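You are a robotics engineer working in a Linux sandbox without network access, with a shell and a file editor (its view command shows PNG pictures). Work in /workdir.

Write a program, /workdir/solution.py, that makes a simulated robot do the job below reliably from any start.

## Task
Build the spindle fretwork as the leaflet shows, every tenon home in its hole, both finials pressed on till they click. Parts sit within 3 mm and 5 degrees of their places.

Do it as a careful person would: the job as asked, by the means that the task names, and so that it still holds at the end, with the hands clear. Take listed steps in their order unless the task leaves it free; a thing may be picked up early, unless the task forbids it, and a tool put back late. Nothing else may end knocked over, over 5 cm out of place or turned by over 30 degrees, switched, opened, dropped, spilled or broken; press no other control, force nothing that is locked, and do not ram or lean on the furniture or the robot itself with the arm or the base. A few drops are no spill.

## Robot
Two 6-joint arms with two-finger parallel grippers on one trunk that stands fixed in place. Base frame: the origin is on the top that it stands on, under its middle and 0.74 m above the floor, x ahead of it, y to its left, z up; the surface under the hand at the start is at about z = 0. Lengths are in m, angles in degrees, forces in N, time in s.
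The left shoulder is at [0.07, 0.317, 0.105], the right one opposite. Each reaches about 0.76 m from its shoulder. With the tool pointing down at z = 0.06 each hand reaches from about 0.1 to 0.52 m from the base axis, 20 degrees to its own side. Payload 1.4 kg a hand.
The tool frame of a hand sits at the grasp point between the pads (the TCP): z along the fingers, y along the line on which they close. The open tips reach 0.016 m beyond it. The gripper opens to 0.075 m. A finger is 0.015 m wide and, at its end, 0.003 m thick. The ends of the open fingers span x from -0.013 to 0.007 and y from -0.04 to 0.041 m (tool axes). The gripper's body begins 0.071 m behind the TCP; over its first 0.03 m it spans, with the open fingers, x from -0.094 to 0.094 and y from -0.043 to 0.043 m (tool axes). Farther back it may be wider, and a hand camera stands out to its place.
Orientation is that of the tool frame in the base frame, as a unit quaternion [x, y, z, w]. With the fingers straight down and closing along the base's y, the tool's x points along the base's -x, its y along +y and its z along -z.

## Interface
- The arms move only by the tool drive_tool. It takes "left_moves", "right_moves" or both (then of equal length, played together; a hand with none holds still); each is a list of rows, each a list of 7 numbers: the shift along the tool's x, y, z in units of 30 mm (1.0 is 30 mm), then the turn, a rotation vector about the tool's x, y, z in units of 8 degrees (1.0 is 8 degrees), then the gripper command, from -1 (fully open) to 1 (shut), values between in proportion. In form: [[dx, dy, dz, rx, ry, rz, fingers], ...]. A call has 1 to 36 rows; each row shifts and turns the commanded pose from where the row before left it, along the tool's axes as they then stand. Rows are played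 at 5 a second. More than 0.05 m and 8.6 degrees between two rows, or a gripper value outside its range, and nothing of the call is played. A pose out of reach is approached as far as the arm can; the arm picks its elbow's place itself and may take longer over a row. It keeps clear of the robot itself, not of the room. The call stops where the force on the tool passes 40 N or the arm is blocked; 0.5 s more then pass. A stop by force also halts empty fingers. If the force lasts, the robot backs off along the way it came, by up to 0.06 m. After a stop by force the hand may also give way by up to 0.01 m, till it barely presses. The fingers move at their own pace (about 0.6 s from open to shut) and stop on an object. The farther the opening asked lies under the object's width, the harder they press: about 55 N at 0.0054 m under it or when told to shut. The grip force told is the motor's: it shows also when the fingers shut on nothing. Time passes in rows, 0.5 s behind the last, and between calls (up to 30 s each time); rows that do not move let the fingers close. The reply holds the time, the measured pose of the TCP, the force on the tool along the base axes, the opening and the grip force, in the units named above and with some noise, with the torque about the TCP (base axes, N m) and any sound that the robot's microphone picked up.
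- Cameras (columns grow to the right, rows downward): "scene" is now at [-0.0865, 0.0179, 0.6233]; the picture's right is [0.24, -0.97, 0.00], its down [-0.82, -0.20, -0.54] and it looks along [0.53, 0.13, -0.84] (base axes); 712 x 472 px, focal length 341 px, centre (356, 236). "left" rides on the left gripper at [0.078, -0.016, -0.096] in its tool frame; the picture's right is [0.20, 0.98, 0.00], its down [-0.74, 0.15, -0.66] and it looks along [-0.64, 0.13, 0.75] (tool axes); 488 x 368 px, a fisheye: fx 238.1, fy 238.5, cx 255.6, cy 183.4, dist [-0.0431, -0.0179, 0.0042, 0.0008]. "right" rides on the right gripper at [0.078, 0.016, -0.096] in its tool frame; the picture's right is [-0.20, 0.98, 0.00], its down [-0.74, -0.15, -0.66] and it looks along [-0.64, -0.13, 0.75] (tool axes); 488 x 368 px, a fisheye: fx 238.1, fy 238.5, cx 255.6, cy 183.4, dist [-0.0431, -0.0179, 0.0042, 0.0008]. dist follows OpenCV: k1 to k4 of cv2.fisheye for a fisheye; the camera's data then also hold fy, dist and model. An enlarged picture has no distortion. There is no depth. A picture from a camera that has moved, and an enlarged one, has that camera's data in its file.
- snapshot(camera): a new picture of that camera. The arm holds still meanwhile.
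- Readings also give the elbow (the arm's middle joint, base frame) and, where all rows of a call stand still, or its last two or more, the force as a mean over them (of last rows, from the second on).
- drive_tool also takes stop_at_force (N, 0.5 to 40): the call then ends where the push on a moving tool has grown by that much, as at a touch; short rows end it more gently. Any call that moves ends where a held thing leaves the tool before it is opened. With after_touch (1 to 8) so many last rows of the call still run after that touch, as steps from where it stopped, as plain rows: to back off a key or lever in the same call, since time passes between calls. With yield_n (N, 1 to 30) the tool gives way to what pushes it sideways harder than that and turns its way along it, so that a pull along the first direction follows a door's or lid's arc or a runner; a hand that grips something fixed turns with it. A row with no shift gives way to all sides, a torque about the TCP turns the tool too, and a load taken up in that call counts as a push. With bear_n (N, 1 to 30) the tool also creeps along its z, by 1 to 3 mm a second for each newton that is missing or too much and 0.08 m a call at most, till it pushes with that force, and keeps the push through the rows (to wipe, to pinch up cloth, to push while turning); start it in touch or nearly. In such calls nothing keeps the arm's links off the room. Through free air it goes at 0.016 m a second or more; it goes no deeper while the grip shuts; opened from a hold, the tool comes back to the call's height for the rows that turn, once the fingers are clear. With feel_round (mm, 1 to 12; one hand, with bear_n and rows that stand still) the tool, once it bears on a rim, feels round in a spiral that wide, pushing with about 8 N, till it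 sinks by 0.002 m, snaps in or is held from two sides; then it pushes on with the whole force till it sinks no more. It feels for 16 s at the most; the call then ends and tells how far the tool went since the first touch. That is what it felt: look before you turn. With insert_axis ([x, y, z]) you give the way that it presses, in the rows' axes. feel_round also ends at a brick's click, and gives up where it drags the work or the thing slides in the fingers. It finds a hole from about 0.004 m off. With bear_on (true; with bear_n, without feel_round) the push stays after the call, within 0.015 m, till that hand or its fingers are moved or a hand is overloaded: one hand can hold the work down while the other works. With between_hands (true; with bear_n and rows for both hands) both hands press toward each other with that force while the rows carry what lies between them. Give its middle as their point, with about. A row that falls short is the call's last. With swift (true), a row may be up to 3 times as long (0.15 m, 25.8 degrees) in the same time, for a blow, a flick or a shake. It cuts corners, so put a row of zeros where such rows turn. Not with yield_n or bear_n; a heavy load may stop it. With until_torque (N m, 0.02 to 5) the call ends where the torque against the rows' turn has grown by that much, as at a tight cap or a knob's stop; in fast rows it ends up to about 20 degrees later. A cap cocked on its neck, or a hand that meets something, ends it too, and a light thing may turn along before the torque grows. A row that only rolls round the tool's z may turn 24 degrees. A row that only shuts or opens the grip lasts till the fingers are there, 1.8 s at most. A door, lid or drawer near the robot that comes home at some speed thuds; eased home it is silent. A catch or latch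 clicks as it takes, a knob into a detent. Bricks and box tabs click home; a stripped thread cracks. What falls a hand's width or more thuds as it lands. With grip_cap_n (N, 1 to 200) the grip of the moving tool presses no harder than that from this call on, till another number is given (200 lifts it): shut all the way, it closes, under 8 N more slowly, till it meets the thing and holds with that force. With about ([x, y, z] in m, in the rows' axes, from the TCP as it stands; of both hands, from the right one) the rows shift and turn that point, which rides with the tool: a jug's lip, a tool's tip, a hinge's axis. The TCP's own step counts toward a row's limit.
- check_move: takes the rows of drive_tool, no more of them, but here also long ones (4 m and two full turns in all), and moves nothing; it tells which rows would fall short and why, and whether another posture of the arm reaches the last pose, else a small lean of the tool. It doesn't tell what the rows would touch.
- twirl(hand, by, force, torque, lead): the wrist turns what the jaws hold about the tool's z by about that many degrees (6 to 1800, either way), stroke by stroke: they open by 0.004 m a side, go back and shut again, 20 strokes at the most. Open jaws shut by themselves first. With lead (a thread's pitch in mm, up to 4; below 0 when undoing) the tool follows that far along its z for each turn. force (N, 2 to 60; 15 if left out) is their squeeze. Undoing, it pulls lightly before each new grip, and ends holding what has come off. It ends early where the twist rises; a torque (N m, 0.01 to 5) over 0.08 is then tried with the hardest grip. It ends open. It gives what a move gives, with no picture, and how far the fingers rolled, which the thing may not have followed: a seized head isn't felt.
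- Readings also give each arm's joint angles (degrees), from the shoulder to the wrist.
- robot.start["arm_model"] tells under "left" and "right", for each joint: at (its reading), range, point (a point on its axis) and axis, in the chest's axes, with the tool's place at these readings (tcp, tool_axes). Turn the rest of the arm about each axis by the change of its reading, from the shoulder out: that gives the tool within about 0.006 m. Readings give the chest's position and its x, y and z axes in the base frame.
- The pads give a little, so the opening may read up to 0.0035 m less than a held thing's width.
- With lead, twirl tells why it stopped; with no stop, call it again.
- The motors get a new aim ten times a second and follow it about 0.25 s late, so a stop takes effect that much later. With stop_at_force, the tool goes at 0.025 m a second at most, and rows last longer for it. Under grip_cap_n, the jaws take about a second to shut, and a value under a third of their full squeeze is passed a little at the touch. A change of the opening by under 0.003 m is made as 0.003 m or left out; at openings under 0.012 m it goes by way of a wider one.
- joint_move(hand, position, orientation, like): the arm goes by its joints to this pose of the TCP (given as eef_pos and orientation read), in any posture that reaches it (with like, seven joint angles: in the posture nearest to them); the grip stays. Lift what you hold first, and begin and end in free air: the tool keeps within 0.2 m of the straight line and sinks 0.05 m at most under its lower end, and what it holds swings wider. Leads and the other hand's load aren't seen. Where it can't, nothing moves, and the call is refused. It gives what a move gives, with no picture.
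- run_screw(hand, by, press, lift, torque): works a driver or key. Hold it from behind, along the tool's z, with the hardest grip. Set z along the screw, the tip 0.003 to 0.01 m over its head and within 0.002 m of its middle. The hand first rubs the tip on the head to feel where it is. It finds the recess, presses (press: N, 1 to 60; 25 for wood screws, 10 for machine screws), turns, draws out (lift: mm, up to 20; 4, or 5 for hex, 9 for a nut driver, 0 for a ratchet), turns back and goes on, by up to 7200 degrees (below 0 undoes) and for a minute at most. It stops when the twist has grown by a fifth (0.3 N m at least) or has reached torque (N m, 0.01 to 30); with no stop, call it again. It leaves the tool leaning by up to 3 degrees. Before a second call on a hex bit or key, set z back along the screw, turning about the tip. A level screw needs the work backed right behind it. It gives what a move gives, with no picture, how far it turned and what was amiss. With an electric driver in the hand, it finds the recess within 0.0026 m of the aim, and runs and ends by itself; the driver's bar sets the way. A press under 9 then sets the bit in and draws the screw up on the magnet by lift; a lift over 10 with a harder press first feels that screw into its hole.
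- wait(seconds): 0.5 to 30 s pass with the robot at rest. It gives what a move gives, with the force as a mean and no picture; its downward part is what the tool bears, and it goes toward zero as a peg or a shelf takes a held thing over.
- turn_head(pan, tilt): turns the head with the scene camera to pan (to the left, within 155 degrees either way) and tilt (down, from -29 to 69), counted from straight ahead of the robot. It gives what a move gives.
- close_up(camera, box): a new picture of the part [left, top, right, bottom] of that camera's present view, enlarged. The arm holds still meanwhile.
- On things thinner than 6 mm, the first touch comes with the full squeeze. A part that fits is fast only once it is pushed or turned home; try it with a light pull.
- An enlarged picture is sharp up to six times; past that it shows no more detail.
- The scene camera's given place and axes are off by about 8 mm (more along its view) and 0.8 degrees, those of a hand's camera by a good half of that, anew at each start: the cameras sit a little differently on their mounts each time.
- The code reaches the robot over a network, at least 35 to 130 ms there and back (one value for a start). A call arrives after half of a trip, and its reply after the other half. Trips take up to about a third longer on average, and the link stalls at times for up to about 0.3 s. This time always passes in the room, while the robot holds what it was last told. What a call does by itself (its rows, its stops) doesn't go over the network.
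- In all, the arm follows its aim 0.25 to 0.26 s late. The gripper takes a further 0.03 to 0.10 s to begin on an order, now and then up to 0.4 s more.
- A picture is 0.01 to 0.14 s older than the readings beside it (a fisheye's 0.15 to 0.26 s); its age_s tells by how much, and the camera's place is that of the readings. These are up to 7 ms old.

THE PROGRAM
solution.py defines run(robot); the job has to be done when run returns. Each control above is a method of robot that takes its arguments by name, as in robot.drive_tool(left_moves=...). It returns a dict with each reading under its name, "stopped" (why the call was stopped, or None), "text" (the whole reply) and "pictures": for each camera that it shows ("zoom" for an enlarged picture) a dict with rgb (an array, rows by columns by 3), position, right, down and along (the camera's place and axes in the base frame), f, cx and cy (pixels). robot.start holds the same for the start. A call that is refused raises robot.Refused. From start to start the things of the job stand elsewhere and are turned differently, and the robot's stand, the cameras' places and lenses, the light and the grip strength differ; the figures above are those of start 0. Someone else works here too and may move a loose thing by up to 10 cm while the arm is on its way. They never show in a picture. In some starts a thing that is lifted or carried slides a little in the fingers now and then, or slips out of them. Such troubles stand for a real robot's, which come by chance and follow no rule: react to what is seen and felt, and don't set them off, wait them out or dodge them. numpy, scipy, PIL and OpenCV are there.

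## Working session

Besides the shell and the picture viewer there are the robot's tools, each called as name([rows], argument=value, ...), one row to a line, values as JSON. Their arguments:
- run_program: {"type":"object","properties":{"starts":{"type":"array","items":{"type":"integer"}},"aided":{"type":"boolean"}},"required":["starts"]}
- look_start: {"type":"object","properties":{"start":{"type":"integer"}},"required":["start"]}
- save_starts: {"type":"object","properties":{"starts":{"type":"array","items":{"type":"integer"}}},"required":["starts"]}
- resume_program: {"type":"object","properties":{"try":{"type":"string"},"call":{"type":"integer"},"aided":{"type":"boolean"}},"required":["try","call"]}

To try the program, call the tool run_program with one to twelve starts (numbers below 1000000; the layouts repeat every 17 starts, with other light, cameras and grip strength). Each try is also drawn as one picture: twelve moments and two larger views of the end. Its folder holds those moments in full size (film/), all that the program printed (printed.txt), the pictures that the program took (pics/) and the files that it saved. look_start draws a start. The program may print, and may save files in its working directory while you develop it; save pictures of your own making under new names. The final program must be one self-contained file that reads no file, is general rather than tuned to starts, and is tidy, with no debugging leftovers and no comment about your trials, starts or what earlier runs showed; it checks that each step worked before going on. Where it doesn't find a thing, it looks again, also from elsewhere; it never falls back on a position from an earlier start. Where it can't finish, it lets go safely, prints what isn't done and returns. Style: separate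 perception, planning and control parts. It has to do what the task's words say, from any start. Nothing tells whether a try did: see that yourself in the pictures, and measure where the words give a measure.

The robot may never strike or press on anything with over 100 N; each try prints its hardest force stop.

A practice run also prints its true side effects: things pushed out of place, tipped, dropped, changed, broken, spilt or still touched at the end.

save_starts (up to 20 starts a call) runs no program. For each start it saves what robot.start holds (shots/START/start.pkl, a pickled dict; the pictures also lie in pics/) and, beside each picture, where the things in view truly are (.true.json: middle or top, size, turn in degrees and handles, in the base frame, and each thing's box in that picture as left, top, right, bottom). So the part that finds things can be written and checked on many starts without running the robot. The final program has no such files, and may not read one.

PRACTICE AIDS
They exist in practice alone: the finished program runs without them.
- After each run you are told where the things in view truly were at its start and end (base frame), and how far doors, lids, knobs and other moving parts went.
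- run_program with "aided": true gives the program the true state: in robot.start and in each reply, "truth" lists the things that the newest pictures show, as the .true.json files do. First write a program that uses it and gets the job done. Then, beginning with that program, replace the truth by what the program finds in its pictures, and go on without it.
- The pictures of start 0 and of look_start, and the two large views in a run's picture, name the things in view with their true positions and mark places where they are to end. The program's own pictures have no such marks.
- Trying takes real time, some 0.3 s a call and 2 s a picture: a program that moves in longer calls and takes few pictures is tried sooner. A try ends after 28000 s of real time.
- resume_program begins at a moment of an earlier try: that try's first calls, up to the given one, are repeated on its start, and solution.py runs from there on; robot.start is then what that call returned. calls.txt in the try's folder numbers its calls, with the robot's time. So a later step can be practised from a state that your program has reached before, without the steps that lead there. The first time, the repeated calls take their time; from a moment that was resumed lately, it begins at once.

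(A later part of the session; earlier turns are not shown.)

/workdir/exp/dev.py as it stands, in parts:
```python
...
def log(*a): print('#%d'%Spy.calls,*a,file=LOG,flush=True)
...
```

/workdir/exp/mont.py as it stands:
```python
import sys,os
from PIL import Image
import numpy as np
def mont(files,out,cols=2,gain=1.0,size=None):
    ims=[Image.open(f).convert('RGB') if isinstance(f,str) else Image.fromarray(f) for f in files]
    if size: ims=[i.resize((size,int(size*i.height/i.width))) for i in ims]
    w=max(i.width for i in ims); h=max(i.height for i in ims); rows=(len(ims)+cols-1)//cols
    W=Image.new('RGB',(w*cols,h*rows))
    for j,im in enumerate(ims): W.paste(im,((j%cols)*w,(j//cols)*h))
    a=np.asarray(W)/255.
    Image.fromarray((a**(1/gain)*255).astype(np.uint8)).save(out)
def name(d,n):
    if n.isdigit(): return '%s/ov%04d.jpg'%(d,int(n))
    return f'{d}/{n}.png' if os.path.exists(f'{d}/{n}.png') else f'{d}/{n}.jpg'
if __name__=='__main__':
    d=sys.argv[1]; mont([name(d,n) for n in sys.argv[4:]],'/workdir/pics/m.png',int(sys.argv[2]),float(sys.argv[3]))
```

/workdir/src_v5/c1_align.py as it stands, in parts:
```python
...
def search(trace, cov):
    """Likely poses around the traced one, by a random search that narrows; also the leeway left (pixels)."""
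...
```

```bash
cd /workdir && cat src/c4_find.py; cat exp/mk.sh; cat exp/brief.sh; cat exp/watch.py; cat exp/full.py
```

```text
# ======================================================================================
# Perception: finding things that are not known yet
# ======================================================================================

def bar_spots(wood, shape, count=3):
    """The likeliest poses of a bar in a map of the work area that holds 1 for wood, -1 for none and 0 for unseen."""
    wood = cv2.resize(wood.astype(np.float32), None, fx=0.5, fy=0.5, interpolation=cv2.INTER_AREA)
    reach = int((shape.reach + 30 * MM) / (2 * CELL))
    grid = np.stack(np.mgrid[-reach:reach + 1, -reach:reach + 1], -1) * 2 * CELL
    yaws, scores = np.arange(0, 180, 3) * DEG, []
    for yaw in yaws:
        beyond = np.abs(grid @ rot_z(yaw)[:2, :2]) - shape.half[:2]
        ring = np.abs(beyond.max(-1) - 18 * MM) < 7 * MM
        zones = ((beyond.max(-1) < 0, 0.5), (ring & (beyond[..., 0] < 0), -0.35), (ring & (beyond[..., 1] < 0), -0.15))
        kernel = sum(weight * zone / zone.sum() for zone, weight in zones)
        scores.append(cv2.filter2D(wood, -1, kernel, borderType=cv2.BORDER_CONSTANT))
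    best, spots = np.max(scores, axis=0), []
    while len(spots) < count and best.max() > 0.3:
        row, col = np.unravel_index(best.argmax(), best.shape)
        yaw = yaws[np.argmax([score[row, col] for score in scores])]
        spots.append(pose(rot_z(yaw), WORK_AREA[0, 0] + CELL * np.array([2 * row + 0.5, 2 * col + 0.5, 0])))
        cv2.circle(best, (int(col), int(row)), 6, 0, -1)
    return spots


def resting(kind, middle, lean, yaw, shift, turn):
    """A guess at a part on the table with its axis leaning from upright: (kind, place, covariance)."""
    shape, R = SHAPES[kind], rot_z(yaw) @ rot_y(lean)
    depth = (shape.profile[:, 0] * np.sin(lean) - shape.profile[:, 1] * np.cos(lean)).max()
    T = pose(R, (middle - R @ shape.middle) * [1, 1, 0] + depth * UP)
    tipping = 14 if kind == "ball" and lean else 2.5 if kind in RODS else 0.5
    tipped = respread(spread(2 if kind in RODS else 0.2, (tipping, tipping, 0)), pose(p=-shape.middle))
    return kind, T, on_table(shape, T, shift, turn) + tipped


def guesses_at(spot, length, bearing):
    """What a patch of wood of that length may be, in rounds from the usual to the rare."""
    if length > 85 * MM:
        return [[resting(kind, spot, 90 * DEG, bearing + flip, 10, 4) for kind in RODS for flip in (0, np.pi)]]
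    yaws = np.arange(0, 360, 30) * DEG
    return [[resting("ball", spot, 0, 0, 6, 0)] + [resting("finial", spot, 90 * DEG, yaw, 6, 12) for yaw in yaws],
            [resting("finial", spot, 0, 0, 6, 0)]
            + [resting("ball", spot, lean * DEG, yaw, 6, 0) for lean in (30, 60, 88) for yaw in yaws[::1 + (lean == 30)]]]


class Finder:
    """Makes out the parts of the kit among whatever else is on the table."""

    def __init__(self, eyes):
        self.eyes, self.world, self.leads = eyes, eyes.world, []

    def wood_map(self, view, camera, height):
        """For each cell of the work area at that height: 1 for wood not yet accounted for, -1 for none, 0 for unseen."""
        points, eye = WORK_AREA + height * UP, camera.pose()[:3, 3]
        colours, shown = self.eyes.sample(view, camera, points)
        shown = unscreened(camera, points, shown, self.world.arm_screens(camera))
        red, green, blue = np.moveaxis(colours, -1, 0)
        wood = shown & (is_wood(woodness(colours)) > 0.5) & (red - green > 0.3 * (red - blue)) & (green > 0.42 * red)
        behind = eye + (points - eye) * eye[2] / (eye[2] - height)
        return 2.0 * unscreened(camera, behind, wood, self.world.screens(camera)) - shown

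    def adopt(self, camera, parent, guess, fit):
        kind, place, cov = guess
        thing = self.world.add(kind, parent, place, cov)
        self.eyes.accept(camera, thing, fit)
        if parent is TABLE:
            self.world.ground += list(thing.outline()[:, :2])
        return thing

    def find_bar(self, view, camera, kind):
        """Seeks a rail or a rack in an overview and makes sure of it in a closer picture."""
        shape, choices = SHAPES[kind], []
        for T in bar_spots(self.wood_map(view, camera, shape.half[2]), shape):
            guess = (kind, T, on_table(shape, T, 11, 4) + spread(0.05, 0.02))
            choices.append((self.fit_bar(view, camera, guess).merit, guess))
        for _, guess in sorted(choices, key=lambda choice: -choice[0])[:2]:
            closer = self.eyes.shoot(camera, carry(guess[1], shape.corners), 25 * MM)
            fit = closer and self.fit_bar(closer, camera, guess)
            if fit and fit.good and fit.quality > 0.72 and fit.open_share > 0.15:
                return self.adopt(camera, TABLE, guess, fit)
        return None

    def fit_bar(self, view, camera, guess):
        kind, T, _ = guess
        screens = self.world.screens(camera)
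        if kind == "rack":
            screens += [(SHAPES["post"], inverse(camera.pose()) @ T @ pose(p=hole)) for hole in SHAPES[kind].holes]
        return self.eyes.try_out(view, camera, TABLE, [guess], screens)[0]

    def patches(self, view, camera):
        """Patches of wood in an overview that have the size of a part: (spot on the table, length, bearing)."""
        height, found = 12 * MM, []
        wood = (self.wood_map(view, camera, height) > 0).astype(np.uint8)
        wood = cv2.morphologyEx(cv2.morphologyEx(wood, cv2.MORPH_CLOSE, np.ones((3, 3))), cv2.MORPH_OPEN, np.ones((3, 3)))
        count, labels = cv2.connectedComponents(wood)
        for label in range(1, count):
            cells = WORK_AREA[labels == label]
            if 150 * MM ** 2 < len(cells) * CELL ** 2 < 7000 * MM ** 2:
                axis = np.linalg.eigh(np.cov(cells.T))[1][:, 2]
                along = (cells - cells.mean(0)) @ axis
                length, spot = np.ptp(along), cells.mean(0) + axis * (along.min() + along.max()) / 2
                ends = (-1, 1) if 55 * MM < length <= 85 * MM else (0,)
                found += [(spot + end * axis * (length / 2 - 18 * MM), length, np.arctan2(axis[1], axis[0]))
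                          for end in ends if length < 220 * MM]
        return found

    def find_loose(self, view, camera, kinds):
        """Takes a closer picture of each patch of wood in an overview and adopts those that are parts of these kinds.

        A patch that fits well but is too far away to be sure of is kept as a lead."""
        for spot, length, bearing in self.patches(view, camera):
            rounds = guesses_at(spot, length, bearing)
            if not any(guess[0] in kinds for guess in rounds[0]):
                continue
            closer = self.eyes.shoot(camera, [spot + 12 * MM * UP], max(length / 2, 25 * MM) + 25 * MM)
            choices = []
            for guesses in rounds if closer else ():
                fits = self.eyes.try_out(closer, camera, TABLE, guesses, self.world.screens(camera))
                choices += [(fit, guess) for fit, guess in zip(fits, guesses) if fit.good and fit.open_share > 0.5]
                if any(fit.merit > 0.8 for fit, _ in choices):
                    break
            if choices:
                fit, guess = max(choices, key=lambda choice: choice[0].merit)
                if fit.merit > 0.72 and fit.edges >= 55:
                    self.adopt(camera, TABLE, guess, fit)
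                elif fit.merit > 0.65:
                    self.leads.append(spot)

    def rod_scores(self, view, camera, rod):
        """How well each kind of rod fits where this one stands, in a list that is empty if too little is in sight."""
        guesses = [(kind, rod.place.value, spread(0.4, 0.5)) for kind in RODS]
        fits = self.eyes.try_out(view, camera, rod.parent, guesses, self.world.screens(camera, rod))
        return [[fit.merit for fit in fits]] if all(fit.in_sight and fit.open_share > 0.45 for fit in fits) else []


def rod_kind(scores):
    """The kind of rod that the scores of some views speak for; None for an empty hole."""
    mean = np.mean(scores, axis=0) if scores else np.zeros(len(RODS))
    return RODS[mean.argmax()] if mean.max() > 0.5 else None


def is_clear(scores):
    if not scores:
        return False
    second, best = np.sort(np.mean(scores, axis=0))[-2:]
    return best < 0.35 or best > 0.65 and best - second > 0.08 or len(scores) >= 3
#!/bin/sh
# mk.sh eN : src + dev wrapper + experiment -> solution.py
cd /workdir; cat src/[a-z]*.py exp/dev.py > solution.py; for f in "$@"; do cat exp/$f.py >> solution.py; done; python3 -m py_compile solution.py
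#!/bin/sh
# brief.sh RUNDIR : one line per action
grep -v "   fit\|   try\|over seat\|picked gap\|== advance\|stops so far: [0-9]*, the hardest at [0-9]* N'\]$" /workdir/runs/$1/log.txt | grep -v "push end .* firm inf" | awk '/push end/{ n=NF; m=0; for(i=12;i<=NF;i++){split($i,a,":"); f=a[2]+0; if(f>m)m=f}; print $1,"  push",$4,"->",$10,"steps",NF-11,"max",m; next} {print}' | cut -c1-${2:-150}


def wrap(cls,name,before=None,after=None):
    f=getattr(cls,name)
    def g(self,*a,**k):
        if before: before(self,*a,**k)
        try: r=f(self,*a,**k)
        except Trouble as t:
            if not getattr(t,'logged',0): t.logged=1; log('TROUBLE in',name,t)
            raise
        if after: after(r,self,*a,**k)
        return r
    setattr(cls,name,g)
def pl(p): return '%s %s tilt%d w%d merit %.1f at %s'%(p.arm.side,p.part.kind,tilt_of(p.grip),p.grip.width/MM,p.merit,p.part.middle()/MM)
def near_truth(part):
    c=[t for t in Spy.truth if NAMES.get(t['name'])==part.kind]
    if not c: return ''
    t=min(c,key=lambda t:np.linalg.norm(part.middle()-t['centre']))
    return 'TRUE %s tilt %s'%(np.array(t['centre'])/MM,t.get('tilt'))
wrap(Job,'advance',lambda s,k,h:log('== advance',k,h,'t=%.0f'%Spy.clock))
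wrap(Job,'get_ready',lambda s:log('== get_ready'),lambda r,s:log('RESULT',compare(s.world,Spy.truth)))
wrap(Job,'review',lambda s:log('== review'),lambda r,s:log('open',r[:3]))
wrap(Job,'move_aside',lambda s,p,seat,l:log('move_aside',p.kind,'early' if l is not s.world else ''))
wrap(Survey,'learn_arm',lambda s,h:log('learn',h.side),lambda r,s,h:show_cal(s.world,h.side))
wrap(Survey,'search',lambda s,k:log('search',{a:len(s.world.all_of(a)) for a,b in k.items() if len(s.world.all_of(a))<b}))
def _picked(r,s,h,p):
    log('picked gap %.1f'%(h.arm.gap/MM),'off',(carry(p.part.place.value,carry(p.tool,p.grip.contact))-p.grip.contact)/MM,'axis %.1f'%(angle_between(p.part.place.value[:3,2],inverse(p.tool)[:3,2])/DEG))
wrap(Handling,'pick',lambda s,h,p:log('pick',pl(p)),_picked)
class P: seated=None; steps=[]; seat=None
def _put(s,h,seat,p): P.seat=seat; log('put',pl(p),'->',seat.pose()[:3,3]/MM)
wrap(Handling,'put',_put)
wrap(Handling,'press',lambda s,h,seat,p:log('press',pl(p)))
wrap(Handling,'line_up')
def _held(r,s,h,part,base=TABLE):
    seat=P.seat
    if base is not TABLE: log('  over seat',carry(relative(seat,part),part.ends()).ravel()/MM,'lean %.1f'%(angle_between(seat.pose()[:3,2],part.pose()[:3,2])/DEG),'doubt %.1f'%(np.sqrt(np.trace(s.belief.predict(seat,part)[1][:2,:2]))/MM))
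wrap(Handling,'sight_held',None,_held)
wrap(Handling,'judge',None,lambda r,s,v,c,part,seat:log('  judge',c.name,part.kind,r,'h',seat.heights_of(part)/MM,'tip',carry(seat.error_of(part),143*MM*UP)[:2]/MM if part.kind in RODS else '','home',part.home,'clicked' if part.clicked else '',near_truth(part)))
def _push0(s,seated,point,end,firm,most): P.seated,P.point,P.steps=seated,point,[]
wrap(Hand,'push',_push0,lambda r,s,seated,point,end,firm,most:log('  push end %.1f firm %.0f most %.0f -> %.1f |'%(end/MM,firm,most,r/MM),' '.join(P.steps)))
def _re(r,s,a,b):
    m=s.miss(P.seated,P.point)/MM; m=m[m[:,2].argmax()]; P.steps.append('%.1f:%.0fN(%.0f,%.0f;%.0f)'%(m[2],s.force(),m[0],m[1],angle_between(s.arm.pose()[:3,2],P.seated[:3,2])/DEG))
wrap(Hand,'reaim',None,_re)
wrap(Hand,'travel_to')
def main(robot,body):
    robot=Spy(robot); t0=time.process_time(); J=Job(robot)
    try: body(J)
    except Exception:
        import traceback; log(traceback.format_exc()); print(traceback.format_exc()[-600:])
    _flush(); save_rec(); print('calls %d pics %d clock %.0f cpu %.0f'%(Spy.calls,Spy.pics,Spy.clock,time.process_time()-t0))
MOST_SETBACKS=6
def run(robot): main(robot,Job.do)
```

View /workdir/pics/m.png

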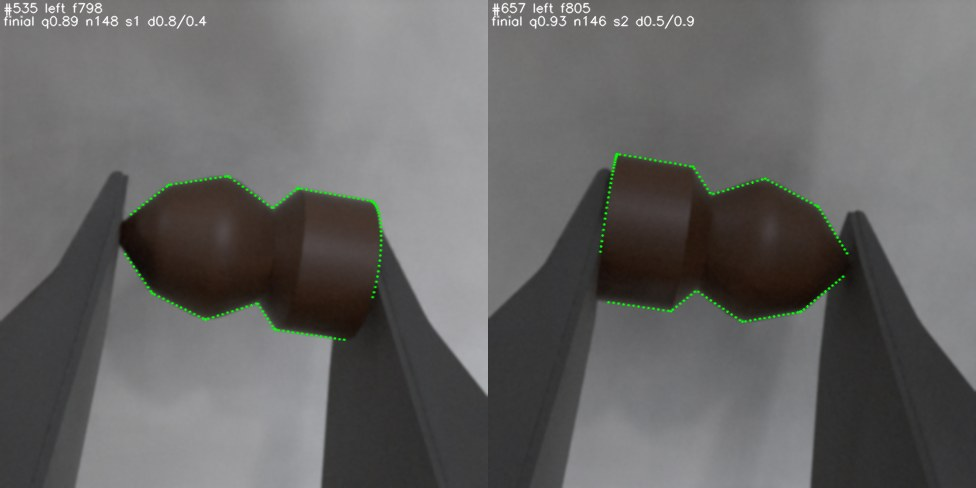

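```bash
cd /workdir && ls runs | tail -30; cat exp/dev.py; cat /tmp/sub.py
```

```text
024_start0
025_start15
025_start3
025_start4
025_start9
026_start17
026_start18
026_start19
026_start22
026_start23
026_start24
026_start25
026_start27
026_start28
026_start29
026_start30
026_start31
027_start0
028_start32
028_start33
028_start34
028_start36
028_start37
028_start38
028_start39
028_start42
028_start43
028_start44
028_start46
028_start47


# ---- dev wrapper ----
import pickle, time, base64, zlib
np.set_printoptions(precision=1,suppress=True,linewidth=200)
NAMES={'wide bottom rail':'bottom rail','narrow top rail':'top rail','drilled offcut':'rack','dark end post':'post','turned spindle':'spindle','low collar dowel':'low dowel','high collar dowel':'high dowel','drilled ball':'ball','acorn finial':'finial'}
LOG=open('log.txt','w')
def log(*a): print('#%d'%Spy.calls,*a,file=LOG,flush=True)
class Spy:
    clock=0; calls=0; truth=[]; pics=0; cur=None; last=None
    def __init__(s,robot): s._r=robot; s.start=robot.start; s.Refused=robot.Refused; Spy.truth=robot.start.get('truth') or []
    def __getattr__(s,n):
        f=getattr(s._r,n)
        def g(**k):
            r=f(**k); Spy.calls+=1
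            if r.get('truth'): Spy.truth=r['truth']
            Spy.clock=r.get('clock',Spy.clock)
            extra=[l for l in r['text'].split('\n') if l.strip() and not l.startswith(('left_','right_','chest','stops so far','head','left j','right j','clock'))]
            if n=='drive_tool' and extra: log('!!',extra)
            return r
        return g
def _flush():
    if Spy.cur is not None:
        n,img,txt,_=Spy.cur
        for i,t in enumerate(txt[:14]): cv2.putText(img,t,(3,12+13*i),0,0.42,(255,255,255),1,cv2.LINE_AA)
        cv2.imwrite('ov%04d.jpg'%n,img[...,::-1],[1,88]); Spy.cur=None
_shoot=Eyes.shoot_box
def shoot_box(self,camera,low,high):
    _flush(); v=_shoot(self,camera,low,high); Spy.pics+=1
    Spy.cur=(Spy.calls,((np.clip(v.rgb,0,255)/255.)**0.75*255).astype(np.uint8).copy(),['#%d %s f%d'%(Spy.calls,camera.name,v.focal)],v); return v
Eyes.shoot_box=shoot_box
def _paint(view,kind,f,screens,t):
    if Spy.cur and Spy.cur[3] is view:
        Spy.cur[2].append(t); tr=Trace(view,SHAPES[kind],f.T,screens)
        for q in tr.pixels: cv2.circle(Spy.cur[1],tuple(np.round(q*16).astype(int)),11,(0,255,0) if f.good else (255,0,0),-1,cv2.LINE_AA,4)
_fit=Eyes.fit
def fit(self,view,camera,thing,leeway=None):
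    f=_fit(self,view,camera,thing,leeway)
    if f.in_sight:
        d=pose_log(inverse(relative(camera,thing))@f.T)
        t='%s%s q%.2f n%d s%.0f d%.1f/%.1f'%(thing.kind,'' if leeway is None else '+',f.quality,f.edges,f.surprise,np.linalg.norm(d[:3]+np.cross(d[3:],thing.shape.middle))/MM,np.linalg.norm(d[3:])/DEG)
        log('   fit',camera.name[0],t,'' if f.good else 'NO'); _paint(view,thing.kind,f,self.world.screens(camera,thing),t)
    return f
Eyes.fit=fit
_try=Eyes.try_out
def try_out(self,view,camera,parent,guesses,screens):
    fits=_try(self,view,camera,parent,guesses,screens); k=int(np.argmax([f.merit for f in fits])); f=fits[k]
    by={}
    for g,x in zip(guesses,fits): by[g[0]]=max(by.get(g[0],-9),x.merit)
    t='%s q%.2f n%d s%.0f o%.2f'%(guesses[k][0],f.quality,f.edges,f.surprise,f.open_share)
    log('   try',camera.name[0],t,(camera.pose()@f.T)[:3,3]/MM,' '.join('%s:%.2f'%(a[:4],b) for a,b in by.items()) if len(by)>1 else '','' if f.good else 'NO'); _paint(view,guesses[k][0],f,screens,t)
    return fits
Eyes.try_out=try_out
def show_truth(*kinds):
    log('truth',[(NAMES[t['name']],t['centre'],t['tilt'],t['yaw']) for t in Spy.truth if NAMES.get(t['name']) in kinds])
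def show_cal(w,side):
    a=w.arms[side]; c=w.cameras[side]; sd=np.sqrt(np.diag(w.belief.cov))
    log('cal',side,'off',a.offsets.value/DEG,sd[a.offsets.rows]/DEG,'mount',pose_log(inverse(c.told)@c.mount.value)/np.repeat([MM,DEG],3),sd[c.mount.rows][:3]/MM)
def tilt_of(g): return round((180-np.degrees(np.arctan2(g.tool[0,2],g.tool[2,2]))+180)%360-180)
def compare(w,truth):
    out=[]; left=list(w.things)
    for t in {(t['name'],tuple(t['centre'])):t for t in truth if t['name'] in NAMES}.values():
        c=[x for x in left if x.kind==NAMES[t['name']] and np.linalg.norm(x.middle()-t['centre'])<.03]
        if c: x=min(c,key=lambda x:np.linalg.norm(x.middle()-t['centre'])); left.remove(x); out.append('%s %.0f'%(x.kind[:4],np.linalg.norm(x.middle()-t['centre'])/MM))
        else: out.append('MISSING %s %s'%(t['name'],t['centre']))
    return ', '.join(out+['EXTRA %s %s'%(x.kind,x.middle()/MM) for x in left if x.kind!='rack'])
# ---- recorder ----
REC={'fits':[],'joints':[]}
_align=align
def _desc(sh):
    for k,v in SHAPES.items():
        if v is sh: return k
    return ('cloud',sh.balls.astype(np.float32)) if isinstance(sh,Cloud) else ('hull',sh.corners.astype(np.float32))
def align(view,shape,expected,cov,screens=()):
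    f=_align(view,shape,expected,cov,screens)
    if f.in_sight:
        import inspect; who=[fr.function for fr in inspect.stack(0)[1:7]]
        if 'find_loose' not in who or f.merit>.6:
            REC['fits'].append(dict(call=Spy.calls,pic=Spy.pics,kind=_desc(shape),expected=expected,cov=cov,screens=[(_desc(s),T) for s,T in screens if not isinstance(s,Cloud) or len(REC['fits'])<0],T=f.T,q=f.quality,s=f.surprise,who=who,balance=getattr(view,'bal',None)))
    return f
_vi=View.__init__
def _vinit(s,p,b): _vi(s,p,b); s.bal=b
View.__init__=_vinit
_play=Hand.play
def play(s,readings,rest=1,start=None,**o):
    if not hasattr(s,'cmd'): s.cmd=s.arm.reading()
    if len(readings): s.cmd=s.cmd@inverse(s.arm.reading() if start is None else start)@readings[-1]
    _play(s,readings,rest,start,**o)
    import inspect
    REC['joints'].append((Spy.calls,s.side,joints_for(s.side,s.cmd),s.arm.joints,s.force(),len(readings),rest,[fr.function for fr in inspect.stack(0)[1:4]],joints_for(s.side,readings[-1]) if len(readings) else None))
Hand.play=play
def save_rec(): pickle.dump(REC,open('rec.pkl','wb'))
def sub(path,old,new):
    p='/workdir/src/'+path; s=open(p).read(); assert s.count(old)==1,(path,s.count(old),old); open(p,'w').write(s.replace(old,new))
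```

```bash
cd /workdir && sh exp/brief.sh 028_start38 200 | tail -48; grep -l "w41" runs/02[568]*/log.txt; grep -h "pick.*w41" runs/02[568]*/log.txt
```

```text
#624 move_aside finial 
#626 learn right
#638 cal right off [-0.9  0.6  0.5  0.8 -1.7 -2.6] [0.4 0.4 0.9 0.7 0.2 0.3] mount [-0.7 -0.1 -2.7  0.5  0.1  0.1] [0.5 0.6 0.6]
#638 pick right finial tilt90 w41 merit -2.3 at [165.4 323.5  12. ]
#641 TROUBLE in pick the way to the finial is not free
#641 == get_ready
#647 search {}
#647 == review
#648   judge scene top rail True h [0.5 0.3] tip  home True  TRUE [311. 192. 163.] tilt 0
#648   judge scene finial True h [0.8] tip  home True clicked TRUE [305.  43. 193.] tilt 0
#648 open [('finial', 7)]
#648 search {}
#648 RESULT bott 5, post 5, low  5, spin 6, high 5, spin 5, low  6, post 5, ball 6, ball 6, ball 4, top  5, fini 5, fini 6
#648 move_aside finial 
#648 pick left finial tilt90 w41 merit -5.4 at [165.3 323.5  12.1]
#657 put left finial tilt90 w41 merit -0.9 at [166.4 323.8  23.9] -> [109.5  90.   12. ]
#658 !! ['stopped in row 10 (left hand): the held thing left the tool; the commanded pose is now the measured one']
#658 TROUBLE in travel_to the left arm was stopped: stopped in row 10 (left hand): the held thing left the tool; the commanded pose is now the measured one
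#658 == get_ready
#663 search {}
#663 == review
#664   judge scene top rail True h [0.5 0.3] tip  home True  TRUE [311. 192. 163.] tilt 0
#664   judge scene finial True h [0.6] tip  home True clicked TRUE [305.  43. 193.] tilt 0
#664   judge scene finial False h [0.] tip  home False  TRUE [291. 285.  36.] tilt 90
#664 open [('finial', 7)]
#664 search {'finial': 1}
#708 RESULT bott 5, post 5, low  4, spin 6, high 5, spin 5, low  6, post 5, ball 5, ball 6, ball 4, top  5, MISSING acorn finial [0.291, 0.285, 0.036], fini 5
#708 TROUBLE in advance no finial is to be found
#708 == get_ready
#711 search {}
#711 == review
#712   judge scene top rail True h [0.5 0.2] tip  home True  TRUE [311. 192. 163.] tilt 0
#712   judge scene finial True h [0.6] tip  home True clicked TRUE [305.  43. 193.] tilt 0
#712   judge scene finial False h [0.] tip  home False  TRUE [291. 285.  36.] tilt 90
#712 open [('finial', 7)]
#712 search {'finial': 1}
#754 RESULT bott 5, post 5, low  4, spin 6, high 5, spin 5, low  6, post 5, ball 5, ball 6, ball 4, top  5, MISSING acorn finial [0.291, 0.285, 0.036], fini 5
#754 TROUBLE in advance no finial is to be found
#754 == get_ready
#757 search {}
#757 == review
#758   judge scene top rail True h [0.5 0.2] tip  home True  TRUE [311. 192. 163.] tilt 0
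#758   judge scene finial True h [0.5] tip  home True clicked TRUE [305.  43. 193.] tilt 0
#758   judge scene finial False h [0.] tip  home False  TRUE [291. 285.  36.] tilt 90
#758 open [('finial', 7)]
#758 search {'finial': 1}
#800 RESULT bott 5, post 5, low  4, spin 6, high 5, spin 5, low  5, post 5, ball 5, ball 6, ball 4, top  5, MISSING acorn finial [0.291, 0.285, 0.036], fini 5
#800 TROUBLE in advance no finial is to be found
runs/025_start3/log.txt
runs/025_start4/log.txt
runs/028_start33/log.txt
runs/028_start38/log.txt
runs/028_start47/log.txt
#727 pick left finial tilt90 w41 merit -3.9 at [157.  212.5  12. ]
#579 pick left finial tilt90 w41 merit -4.3 at [217.6 311.2  12. ]
#564 pick right finial tilt90 w41 merit -4.3 at [133.8 169.7  12. ]
#524 pick left finial tilt90 w41 merit -4.8 at [224.2 313.9  12. ]
#638 pick right finial tilt90 w41 merit -2.3 at [165.4 323.5  12. ]
#648 pick left finial tilt90 w41 merit -5.4 at [165.3 323.5  12.1]
#687 pick left finial tilt90 w41 merit -4.0 at [ 247.5 -109.1   12. ]
```

```bash
cd /workdir && cat exp/t6.py exp/s1.py exp/truthworld.py exp/lib.py; grep -h "Setback" runs/02[568]*/printed.txt | sort | uniq -c | sort -rn
```

```text
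# offline: plan the whole job on the truth of each layout
from truthworld import *
import time,os
np.set_printoptions(precision=2,suppress=True,linewidth=200)
def tilt_of(g): return round((180-np.degrees(np.arctan2(g.tool[0,2],g.tool[2,2]))+180)%360-180)
for k in map(int,sys.argv[1:]):
    w,start=make_world(k); t0=time.process_time()
    for t in w.all_on(TABLE): w.ground+=list(t.outline()[:,:2])
    cur='left'; out=[]; w.arms['left'].learnt=True
    def pick(f):
        global cur
        ps=[p for p in (f(a) for a in w.arms.values()) if p]
        if not ps: return None
        p=max(ps,key=lambda p:p.merit+(p.arm.side==cur)+(p.arm.side=='left')); cur=p.arm.side; return p
    d=lambda p:'%s%d%s(%.0f)'%(p.arm.side[0].upper(),tilt_of(p.grip),'@%d'%(p.grip.tool[0,3]/MM) if p.part.kind=='top rail' else '',p.merit) if p else 'NONE'
    def relay(part,seat,later):
        rl=plan_relay(w,later,part,seat)
        if not rl: return ''
        w.belief.set_down(part,rl[1].base,rl[1].place,spread(1,1)); return 'RELAY %s%s%s>'%(d(rl[0]),'E' if rl[0].grip.width>.04 else '',(rl[1].pose()[:2,3]/MM).round())
    for step in (('ball',4),('finial',1)):
        for part in w.free_parts(step[0]):
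            later=foreseen(w,step); e=ease_of_taking(later,part)
            if e<-5: 
                n=ease_of_taking(w,part); out.append('[%s later %.1f now %.1f %s]'%(part.kind,e,n,relay(part,seat_for(later,*step),later) if e<-6 and n>e+2 else ''))
    out.append('(%.0fs)'%(time.process_time()-t0))
    for kind,hole in STEPS:
        seat=seat_for(w,kind,hole); parts=w.free_parts(kind); txt=kind[:2]+str(hole)+':'
        if not parts: out.append(txt+'unknown'); w.add(kind,seat.base,seat.place,spread(1,1)); continue
        if kind=='top rail' and os.environ.get('STRAIGHT'):
            out.append('{'+' '.join(d(pick(lambda a:plan_pressing(w,a,occupant(w,seat_for(w,*s)),seat_for(w,*s)))) for s in STEPS[:7])+'}')
        f=lambda a:best_plan(plan_transfer(w,a,p,p.pose(),seat,grips_for(kind)) for p in parts)
        p=pick(f)
        if p is None or p.merit<AWKWARD:
            for part in parts:
                r=relay(part,seat,w)
                if r: txt+=r; p=pick(f); break
        txt+=d(p); part=p.part if p else parts[0]
        if kind in('ball','finial','top rail'):
            w.belief.set_down(part,seat.base,shifted(seat.place,seat.slack*UP),spread(1,1)); txt+='+'+d(pick(lambda a:plan_pressing(w,a,part,seat)))
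        w.belief.set_down(part,seat.base,seat.place,spread(1,1))
        if kind not in RODS: out.append(txt)
    print(k,' '.join(out),'cpu %.0f'%(time.process_time()-t0),flush=True)
# stress: a part lands at a random spot at its stage; can it be fetched, and are there routes?
from truthworld import *
import time,os
np.set_printoptions(precision=0,suppress=True,linewidth=200)
def tilt_of(g): return round((180-np.degrees(np.arctan2(g.tool[0,2],g.tool[2,2]))+180)%360-180)
kinds=sys.argv[1].split(','); N=int(sys.argv[2]); seed=int(sys.argv[3]); stats=collections.Counter()
def route(w,a,s,gl,gap,what,notes):
    t0=time.process_time()
    try: plan_route(Obstacles(w,a,gap),s,gl,np.random.default_rng(0))
    except Trouble: notes.append('NOROUTE-'+what)
    dt=time.process_time()-t0; stats['rt']+=dt
    if dt>8: notes.append('%s %.0fs'%(what,dt))
def execute(w,p,seat,notes):
    a,part=p.arm,p.part; T=part.pose()@p.tool
    route(w,a,PARKED[a.side],a.joints_at(backed_off(T)),p.grip.opening,'pick',notes)
    level=0 if part.parent is TABLE else .026
    up=shifted(T,(level+.012-part.outline()[:,2].min())*UP); a.joints=a.joints_at(up)
    if a.joints is None: a.joints=a.joints_at(T)
    w.belief.set_down(part,a,inverse(p.tool),spread(1,1))
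    lv=plan_leaving(w,a,part,seat,p.grip,p.tool)
    if lv is None: notes.append('NOLEAVE')
    else:
        like=seat.pose()@lv.tool
        route(w,a,a.joints,a.joints_at(seat.tool_for(part,seat.stroke+HOVER,like)),p.grip.width,'carry',notes)
    w.belief.set_down(part,seat.base,seat.place,spread(1,1)); a.joints=PARKED[a.side]
    if lv: route(w,a,a.joints_at(backed_off(shifted(like,seat.slack*UP))),a.joints,p.grip.opening,'home',notes)
for n in range(seed,seed+N):
    rng=np.random.default_rng(n); k=n%17; w,start=make_world(k)
    for t in w.all_on(TABLE): w.ground+=list(t.outline()[:,:2])
    for a in w.arms.values():
        rows=np.r_[a.offsets.rows,a.foot.rows]; d=rng.multivariate_normal(np.zeros(12),w.belief.cov[np.ix_(rows,rows)])
        a.offsets.value=a.offsets.nudged(d[:6]); a.foot.value=a.foot.nudged(d[6:])
    steps=[s for s in STEPS if s[0] in kinds or 'rod' in kinds and s[0] in RODS]; step=steps[rng.integers(len(steps))]
    for kind,hole in STEPS[:STEPS.index(step)]:
        seat=seat_for(w,kind,hole); parts=w.free_parts(kind)
        if parts: w.belief.set_down(parts[rng.integers(len(parts))],seat.base,seat.place,spread(1,1))
        else: w.add(kind,seat.base,seat.place,spread(1,1))
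    seat=seat_for(w,*step); parts=w.free_parts(step[0])
    if not parts: continue
    part=parts[rng.integers(len(parts))]
    for o in parts:
        if o is not part: w.forget(o)
    o=part.middle()
    while True:
        r=rng.random(); c=o if r<.5 else o+rng.random()*(seat.pose()[:3,3]-o)
        spot=c+heading(rng.uniform(0,7))*rng.uniform(.02,.1); yaw=rng.uniform(0,7)
        T=pose(rot_z(yaw*.1)@part.pose()[:3,:3],spot*[1,1,0]) if part.kind=='top rail' else resting(part.kind,spot,0 if part.kind=='ball' else 90*DEG,yaw,0,0)[1]
        B=part.shape.spheres(); P=carry(T,B[:,:3])
        if min((t.shape.distance(carry(inverse(t.pose()),P))-B[:,3]).min() for t in w.things if t is not part)>float(os.environ.get('GAP',10))*MM and P[:,0].min()>.03 and min(np.linalg.norm(P[:,:2]-f,axis=1).min() for f in ((.06,.3),(.06,-.3),(0,0)))>.09: break
    gap=min((t.shape.distance(carry(inverse(t.pose()),P))-B[:,3]).min() for t in w.things if t is not part)
    w.belief.set_down(part,TABLE,T,spread(1,1)); w.ground+=list(part.outline()[:,:2]); notes=[]; t0=time.process_time(); at=part.middle()/MM
    f=lambda:best_plan(plan_transfer(w,a,part,part.pose(),seat,grips_for(part.kind)) for a in w.arms.values())
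    p=f(); how='direct'
    if p is None or p.merit<AWKWARD:
        rl=plan_relay(w,w,part,seat)
        if rl:
            execute(w,plan_transfer(w,rl[0].arm,part,part.pose(),rl[1],[rl[0].grip]) or rl[0],rl[1],notes); p=f(); how='relay'
    if p: execute(w,p,seat,notes)
    else: how='NONE' if how=='direct' else 'NONE2'
    stats[how]+=1; stats['noroute']+=any('NO' in x for x in notes)
    if notes or 'NONE' in how: print(n,'L%d'%k,step,at,'rail',w.all_of('bottom rail')[0].middle()[:2]/MM,'gap %.0f'%(gap/MM),how,notes,'%.0fs'%(time.process_time()-t0),flush=True)
print(kinds,dict(stats))
from lib import *
NAMES={'wide bottom rail':'bottom rail','narrow top rail':'top rail','drilled offcut':'rack','dark end post':'post','turned spindle':'spindle','low collar dowel':'low dowel','high collar dowel':'high dowel','drilled ball':'ball','acorn finial':'finial'}
def truth_things(k):
    seen={}
    for c in ('scene','left','right'):
        for t in json.load(open(f'/workdir/shots/{k}/pics/000_{c}.true.json'))['things']:
            if t['name'] in NAMES: seen[(t['name'],tuple(t['centre']))]=t
    return list(seen.values())
def true_pose(t):
    kind=NAMES[t['name']]; S=SHAPES[kind]; R=rot_z(t['yaw']*DEG)
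    if kind=='finial': R=R@rot_y(90*DEG)
    return kind,pose(R,np.array(t['centre'])-R@S.middle)
def make_world(k):
    start=pickle.load(open(f'/workdir/shots/{k}/start.pkl','rb')); w=World(start); th=[true_pose(t) for t in truth_things(k)]
    for s,a in w.arms.items(): a.joints=PARKED[s]
    for sel,first in ((lambda y:y>0.2,0),(lambda y:y<0.2,0)):
        rods=sorted([(kd,T) for kd,T in th if kd in RODS and sel(T[1,3])],key=lambda o:o[1][0,3])
        d=unit(rods[-1][1][:3,3]-rods[0][1][:3,3]); R=rot_z(np.arctan2(d[1],d[0]))
        rack=w.add('rack',TABLE,pose(R,(rods[0][1][:3,3]+0.099*d)*[1,1,0]),spread(1,1))
        for j,(kd,T) in enumerate(rods): w.add(kd,rack,pose(p=SHAPES['rack'].holes[j]),spread(.3,.3))
    for kd,T in th:
        if kd not in RODS: w.add(kd,TABLE,T,spread(1,1))
    return w,start
import glob,pickle,json,sys,numpy as np
sys.path.insert(0,'/workdir/exp')
from mont import mont
from PIL import Image
np.set_printoptions(precision=4,suppress=True,linewidth=170)
exec(compile(''.join(open(f).read() for f in sorted(glob.glob('/workdir/src/[a-z]*.py'))),'/workdir/solution.py','exec'),globals())
def load(path):
    if path.endswith('.pkl'): return pickle.load(open(path,'rb'))['pic']
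    p={k:(np.array(v) if isinstance(v,list) else v) for k,v in json.load(open(path[:-4]+'.json')).items()}
    p['rgb']=np.asarray(Image.open(path).convert('RGB')); return p
def canvas(view): return ((np.clip(view.rgb,0,255)/255.)**0.75*255).astype(np.uint8).copy()
def paint(img,view,shape,T,screens=(),col=None):
    t=Trace(view,shape,T,screens)
    for q,k in zip(t.pixels,t.kinds): cv2.circle(img,tuple(np.round(q*16).astype(int)),12,col or [(0,255,0),(0,200,255),(255,255,0)][k],-1,cv2.LINE_AA,4)
    return img
      5 Setback: there is no place to put the top rail.
      5 Setback: the ball is not where it was.
      5 Setback: no arm can bring a finial to its place.
      3 Setback: the high dowel does not come clear.
      3 Setback: the finial is not where it was.
      3 Setback: the fingers missed the ball.
      3 Setback: no finial is to be found.
      2 Setback: the left arm was stopped: stopped in row 5 (left hand): the held thing left the tool; the commanded pose is now the measured one.
      2 Setback: the high dowel is not in its place.
      1 Setback: the way to the finial is not free.
      1 Setback: the low dowel does not come clear.
      1 Setback: the left arm was stopped: stopped in row 8 (left hand): the held thing left the tool; the commanded pose is now the measured one.
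      1 Setback: the left arm was stopped: stopped in row 10 (left hand): the held thing left the tool; the commanded pose is now the measured one.
      1 Setback: the ball cannot be lined up with its place.
      1 Setback: no high dowel is to be found.
      1 Setback: no free way for the left arm.
      1 Setback: no arm can bring a ball to its place.
```

```bash
cd /workdir && for d in runs/02[568]_start*; do python3 - "$d" <<'E'
import sys,re
d=sys.argv[1]; ev=[]; cur=None
for l in open(d+'/log.txt'):
    m=re.match(r'#(\d+) pick (\w+) (.+?) tilt(-?\d+) w(\d+)',l)
    if m: cur=m.group(3); w=m.group(5)
    m=re.match(r'#(\d+) picked gap ([\d.]+) off \[(.*?)\] axis ([\d.]+)',l)
    if m:
        o=[float(x) for x in m.group(3).split()]
        if max(map(abs,o))>4 or float(m.group(4))>8: ev.append('%s pick %s w%s off %s ax %s'%(m.group(1),cur,w,o,m.group(4)))
    m=re.match(r'#(\d+)    fit (\w) (.+?)\+ q([\d.]+) n\d+ s\d+ d([\d.]+)/([\d.]+) *$',l)
    if m and m.group(3)==cur and float(m.group(5))>5: ev.append('%s fit+ %s d%s/%s'%(m.group(1),cur,m.group(5),m.group(6)))
    if 'left the tool' in l and '!!' in l: ev.append(l.split()[0]+' LEFT '+str(cur)+w)
print(d[5:],'; '.join(ev))
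E
done
```

```text
025_start15 
025_start3 #498 LEFT ball29
025_start4 
025_start9 
026_start17 
026_start18 
026_start19 
026_start22 
026_start23 
026_start24 
026_start25 
026_start27 
026_start28 
026_start29 303 pick ball w29 off [4.8, 0.2, -1.6] ax 0.3; 425 fit+ ball d9.2/1.6; 425 pick ball w29 off [2.1, 0.1, 8.8] ax 1.5
026_start30 542 fit+ ball d14.3/0.1
026_start31 
028_start32 655 fit+ finial d5.4/0.9
028_start33 
028_start34 
028_start36 
028_start37 48 fit+ post d21.7/0.4; 48 fit+ post d21.8/0.4; #49 LEFT post28; 62 fit+ post d24.3/4.8; 67 fit+ post d7.9/5.6
028_start38 152 fit+ spindle d5.8/3.3; #536 LEFT finial41; #658 LEFT finial41
028_start39 
028_start42 
028_start43 
028_start44 
028_start46 
028_start47 
```

```bash
cd /workdir && for s in 025_start3 025_start4 028_start33 028_start38 028_start47; do echo "== $s"; grep -A14 "pick.*w41" runs/$s/log.txt | grep -v "try\|bottom\|post\|dowel\|spindle" | cut -c1-170 | grep "picked\|put\|!!\|fit"; done; ls runs/028_start38 | grep -v "^ov"; grep -n "^53[3-7]\|^65[5-9]" runs/028_start38/calls.txt | cut -c1-400
```

```text
== 025_start3
#730    fit l finial q0.93 n172 s2 d1.8/0.3 
#732    fit l finial q0.88 n170 s1 d0.5/0.3 
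#737    fit l finial q0.88 n150 s2 d1.8/0.4 
#737 picked gap 40.2 off [ 0.1 -0.2 -1.6] axis 0.3
#737 put left finial tilt90 w41 merit -1.7 at [158.1 211.3  25.1] -> [130.  140.5  12. ]
#739    fit l finial q0.89 n144 s0 d0.2/0.1 
#758    fit l finial q0.69 n284 s1 d2.7/0.8 
#760    fit l finial q0.64 n294 s1 d0.3/0.4 
#764    fit l finial q0.69 n229 s1 d0.5/0.7 
#764 picked gap 22.6 off [ 0.1 -0.   0.4] axis 0.5
== 025_start4
#583    fit l finial q0.86 n172 s3 d2.6/0.3 
#585    fit l finial q0.88 n174 s0 d0.3/0.2 
#589    fit l finial q0.77 n166 s1 d0.7/0.3 
#589 picked gap 40.3 off [-0.4 -0.2 -0.4] axis 0.2
#589 put left finial tilt90 w41 merit -1.0 at [218.6 311.4  22.9] -> [130.  140.5  12. ]
#592    fit l finial q0.91 n166 s0 d0.0/0.0 
#609    fit l finial q0.87 n284 s2 d2.9/1.4 
#611    fit l finial q0.86 n295 s1 d0.6/0.2 
#615    fit l finial q0.87 n227 s2 d1.9/0.7 
#615 picked gap 22.9 off [ 0.7 -0.  -1.5] axis 0.5
== 028_start33
#567    fit r finial q0.71 n168 s3 d2.4/0.4 
#567    fit r finial+ q0.71 n168 s2 d2.4/0.4 
#569    fit r finial q0.71 n172 s2 d1.0/0.1 
#569    fit r finial+ q0.72 n172 s0 d1.1/0.1 
#574    fit r finial q0.70 n146 s2 d1.9/0.5 
#574    fit r finial+ q0.69 n146 s1 d1.9/0.5 
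#574 picked gap 40.0 off [-0.1  0.1 -1.6] axis 0.4
#574 put right finial tilt90 w41 merit -3.5 at [132.9 168.8  23.1] -> [ 174.5 -164.5   12. ]
#576    fit r finial q0.91 n147 s1 d0.3/0.3 
#595    fit r finial q0.84 n307 s0 d1.4/0.6 
== 028_start38
#528    fit l finial q0.83 n170 s2 d2.0/0.3 
#530    fit l finial q0.80 n170 s0 d0.3/0.1 
#530    fit l finial+ q0.80 n170 s0 d0.3/0.1 
#535    fit l finial q0.89 n148 s1 d0.8/0.4 
#535 picked gap 40.2 off [ 0.3 -0.2 -0.5] axis 0.3
#535 put left finial tilt90 w41 merit -1.0 at [225.5 313.4  24.8] -> [190.  170.5  12. ]
#536 !! ['stopped in row 5 (left hand): the held thing left the tool; the commanded pose is now the measured one']
#540    fit s rack q0.81 n203 s2 d1.5/0.2 
#541    fit s rack q0.90 n249 s2 d0.7/0.2 
#542    fit s finial q0.95 n68 s1 d0.1/0.3 
#641    fit r finial q0.66 n164 s2 d2.6/0.1 
#641    fit r finial+ q0.66 n164 s2 d2.6/0.1 
#645    fit s rack q0.82 n203 s1 d0.2/0.2 
#646    fit s rack q0.89 n252 s1 d0.2/0.2 
#647    fit s finial q0.95 n100 s0 d0.1/0.0 
#651    fit l finial q0.76 n199 s12 d2.9/1.1 
#651    fit l finial+ q0.76 n195 s9 d2.9/1.2 
#653    fit l finial q0.95 n166 s4 d0.3/0.6 
#657    fit l finial q0.93 n146 s2 d0.5/0.9 
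#657 picked gap 40.2 off [0.4 0.2 0. ] axis 0.7
#657 put left finial tilt90 w41 merit -0.9 at [166.4 323.8  23.9] -> [109.5  90.   12. ]
#658 !! ['stopped in row 10 (left hand): the held thing left the tool; the commanded pose is now the measured one']
#662    fit s rack q0.81 n203 s1 d0.1/0.1 
#663    fit s rack q0.88 n252 s1 d0.2/0.2 
== 028_start47
#691    fit l finial q0.89 n162 s3 d2.4/0.2 
#693    fit l finial q0.84 n168 s1 d0.4/0.3 
#697    fit l finial q0.84 n145 s1 d0.7/0.3 
#697 picked gap 40.1 off [ 0.3  0.3 -0.5] axis 0.2
#697 put left finial tilt90 w41 merit -1.4 at [ 247.5 -109.9   24.1] -> [115.5 -75.5  12. ]
#699    fit l finial q0.94 n142 s2 d0.2/0.6 
#721    fit r finial q0.88 n282 s1 d3.4/0.6 
#723    fit r finial q0.87 n293 s0 d0.3/0.1 
#727    fit r finial q0.83 n222 s3 d0.6/1.1 
#727 picked gap 22.5 off [-0.6  0.1 -0.1] axis 0.9
calls.txt
film
film.png
log.txt
pics
printed.txt
rec.pkl
solution.py
533:533 906.6 s drive_tool
534:534 907.8 s drive_tool
535:535 907.9 s close_up
536:536 910.5 s drive_tool
537:537 912.1 s drive_tool
655:655 1142.8 s drive_tool
656:656 1144.3 s drive_tool
657:657 1144.4 s close_up
658:658 1148.2 s drive_tool
659:659 1149.9 s drive_tool
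```

```bash
cd /workdir && for d in runs/02[568]_start*; do python3 - "$d" <<'E'
import sys,re,numpy as np
np.set_printoptions(precision=1,suppress=True,linewidth=200)
d=sys.argv[1]; tips=[]; out=[]
for l in open(d+'/log.txt'):
    if '== review' in l: tips=[]
    m=re.search(r'judge scene (post|spindle|low dowel|high dowel) (\w+) h \[.*?\] tip \[(.*?)\]',l)
    if m: tips.append([float(x) for x in m.group(3).split()])
    if re.search(r' pick \w+ top rail',l) and len(tips)>=7:
        t=np.array(tips[:7]); m=t[2:]; c=(m.min(0)+m.max(0))/2
        out.append('posts %s c %s r %.1f max %.1f'%(t[:2].ravel(),c,np.linalg.norm(m-c,axis=1).max(),np.linalg.norm(m,axis=1).max()))
print(d[5:],' || '.join(out))
E
done; sh exp/brief.sh 028_start44 170 | grep -n "" | sed -n '/pick.*top rail/,/pick.*finial/p' | cut -d: -f2- | grep -v "judge scene.*ball\|RESULT\|search" | head -70
```

```text
025_start15 posts [-0.  -1.2 -0.2 -1.5] c [ 0.6 -0.2] r 1.4 max 1.6
025_start3 posts [ 0.1 -0.2 -0.  -0.9] c [-0.  -0.3] r 0.3 max 0.5
025_start4 posts [ 0.1 -0.6  0.6 -0.7] c [ 0.  -0.4] r 0.4 max 0.8
025_start9 posts [-0.4 -0.7  0.3 -0.7] c [-0.1 -0.3] r 0.3 max 0.6 || posts [-0.5 -0.8  0.3 -0.8] c [ 0.  -0.2] r 0.6 max 0.7
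026_start17 posts [-0.1 -0.5  0.2 -1. ] c [ 0.1 -0.1] r 1.3 max 1.4
026_start18 posts [-0.5 -0.1  0.1  0.2] c [-0.2 -0.3] r 0.5 max 0.9
026_start19 posts [-0.3 -0.4  0.1 -0.7] c [ 0.2 -0.9] r 0.6 max 1.5
026_start22 posts [ 0.1 -0.7  0.2 -1. ] c [ 0.2 -0.4] r 0.3 max 0.6
026_start23 posts [-0.6 -0.8 -0.2 -0.9] c [-0.2 -1.1] r 0.4 max 1.3
026_start24 posts [ 0.1 -0.6  0.4 -0.5] c [-0.2 -0.4] r 0.6 max 0.9
026_start25 posts [ 0.5 -0.8  0.3 -0.8] c [ 0.3 -0.9] r 0.6 max 1.4
026_start27 posts [-0.1 -0.5 -0.3 -0.7] c [ 0.4 -0.2] r 1.3 max 1.5
026_start28 posts [ 0.1 -0.8  0.1 -0.6] c [ 0.2 -0.6] r 0.4 max 0.9
026_start29 posts [-0.6 -1.6  0.4 -1.3] c [ 0.  -0.9] r 0.4 max 1.2
026_start30 
026_start31 posts [-0.8 -0.3 -0.3 -0.9] c [-0.5 -0.6] r 0.7 max 1.2
028_start32 posts [-0.2 -0.7  0.4 -0.5] c [ 0.2 -0.9] r 0.3 max 1.2
028_start33 posts [-0.1 -0.2  0.3 -0.5] c [-0.2 -0.9] r 1.6 max 2.3
028_start34 posts [-0.1 -0.8  0.  -1. ] c [0.1 0.6] r 1.7 max 2.2
028_start36 posts [-0.1 -0.7  0.5 -0.8] c [ 0.  -0.1] r 0.4 max 0.5
028_start37 posts [-0.1 -0.5  0.3 -0.9] c [0.3 0.3] r 1.5 max 1.7
028_start38 posts [ 0.3 -0.7  0.3 -0.7] c [0.3 0.1] r 0.8 max 1.1
028_start39 posts [ 0.1 -0.8  0.1 -0.9] c [-0.2 -0.3] r 0.6 max 0.8
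028_start42 posts [-0.2 -0.6  0.5 -0.5] c [ 0.3 -1.7] r 1.0 max 2.7
028_start43 posts [-0.4 -0.2  0.7 -0.7] c [ 0.3 -0.2] r 1.1 max 1.4 || posts [-0.4 -0.3  0.6 -0.7] c [ 0.3 -0.3] r 0.9 max 1.3
028_start44 posts [-0.6 -0.7  0.2 -0.8] c [-0.3  0.2] r 1.4 max 1.8 || posts [ 0.1 -0.9 -0.1 -1.1] c [0.1 0. ] r 1.2 max 1.2
028_start46 posts [-0.2 -1.2 -0.2 -1. ] c [-0.2 -0.9] r 0.4 max 1.3
028_start47 posts [-0.2 -0.8  0.3 -0.8] c [-0.2 -0.7] r 0.4 max 1.1
#644 pick left top rail tilt32 w40 merit -4.0 at [485.1  86.1   9. ]
#654 put left top rail tilt32 w40 merit -1.9 at [485.   86.2  18.7] -> [350.5  72.5 154. ]
#724   push 0.0 -> 10.2 steps 51 max 12
#728 put left top rail tilt32 w40 merit -2.7 at [349.3  73.9 212.7] -> [485.1  86.1  -0. ]
#743   push 0.0 -> 2.6 steps 5 max 4
#745 == review
#748   judge scene post True h [-0.1] tip [ 0.1 -0.8] home True  TRUE [333. -82.  95.] tilt 0
#748   judge scene post True h [0.1] tip [-0.1 -1. ] home True  TRUE [359. 216.  95.] tilt 0
#748   judge scene spindle True h [0.] tip [-0.  -1.2] home True  TRUE [342.  17.  86.] tilt 0
#748   judge scene spindle True h [-0.1] tip [ 0.3 -1.2] home True  TRUE [350. 117.  86.] tilt 0
#748   judge scene low dowel True h [0.] tip [5.8 5.1] home False  TRUE [335. -30.  86.] tilt 3
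#748   judge scene low dowel True h [0.2] tip [ 0.3 -0.8] home True  TRUE [355. 167.  86.] tilt 0
#748   judge scene high dowel True h [0.1] tip [-0.  -0.9] home True  TRUE [346.  67.  86.] tilt 0
#748 open [('low dowel', 2), ('top rail', 4), ('finial', 1)]
#748 press left low dowel tilt17 w10 merit -2.1 at [339.5 -24.1  85.8]
#752   judge left low dowel True h [0.] tip [5.6 4.5] home False  TRUE [335. -30.  86.] tilt 3
#763   push 0.0 -> -0.7 steps 6 max 7
#766   judge left low dowel True h [0.1] tip [0.2 0.6] home True  TRUE [336. -33.  86.] tilt 1
#766 == review
#769   judge scene post True h [-0.1] tip [ 0.1 -0.9] home True  TRUE [333. -82.  95.] tilt 0
#769   judge scene post True h [0.1] tip [-0.1 -1.1] home True  TRUE [359. 216.  95.] tilt 0
#769   judge scene spindle True h [0.] tip [-0.  -1.2] home True  TRUE [342.  17.  86.] tilt 0
#769   judge scene spindle True h [-0.1] tip [ 0.3 -1.2] home True  TRUE [350. 117.  86.] tilt 0
#769   judge scene low dowel True h [0.2] tip [-0.1  1.2] home True  TRUE [336. -33.  86.] tilt 1
#769   judge scene low dowel True h [0.2] tip [ 0.2 -0.7] home True  TRUE [355. 167.  86.] tilt 0
#769   judge scene high dowel True h [0.1] tip [-0.1 -1. ] home True  TRUE [346.  67.  86.] tilt 0
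#769 open [('top rail', 4), ('finial', 1), ('finial', 7)]
#769 pick left top rail tilt32 w40 merit -3.9 at [485.2  85.8  10.4]
#780 put left top rail tilt32 w40 merit -1.8 at [483.1  85.8  17.8] -> [350.1  72.7 154. ]
#803   push 0.0 -> 0.9 steps 7 max 4
#808   judge scene top rail True h [0.2 0.2] tip  home True  TRUE [346.  67. 163.] tilt 0
#810 pick right finial tilt80 w24 merit -3.6 at [222.7  30.5  12. ]
```

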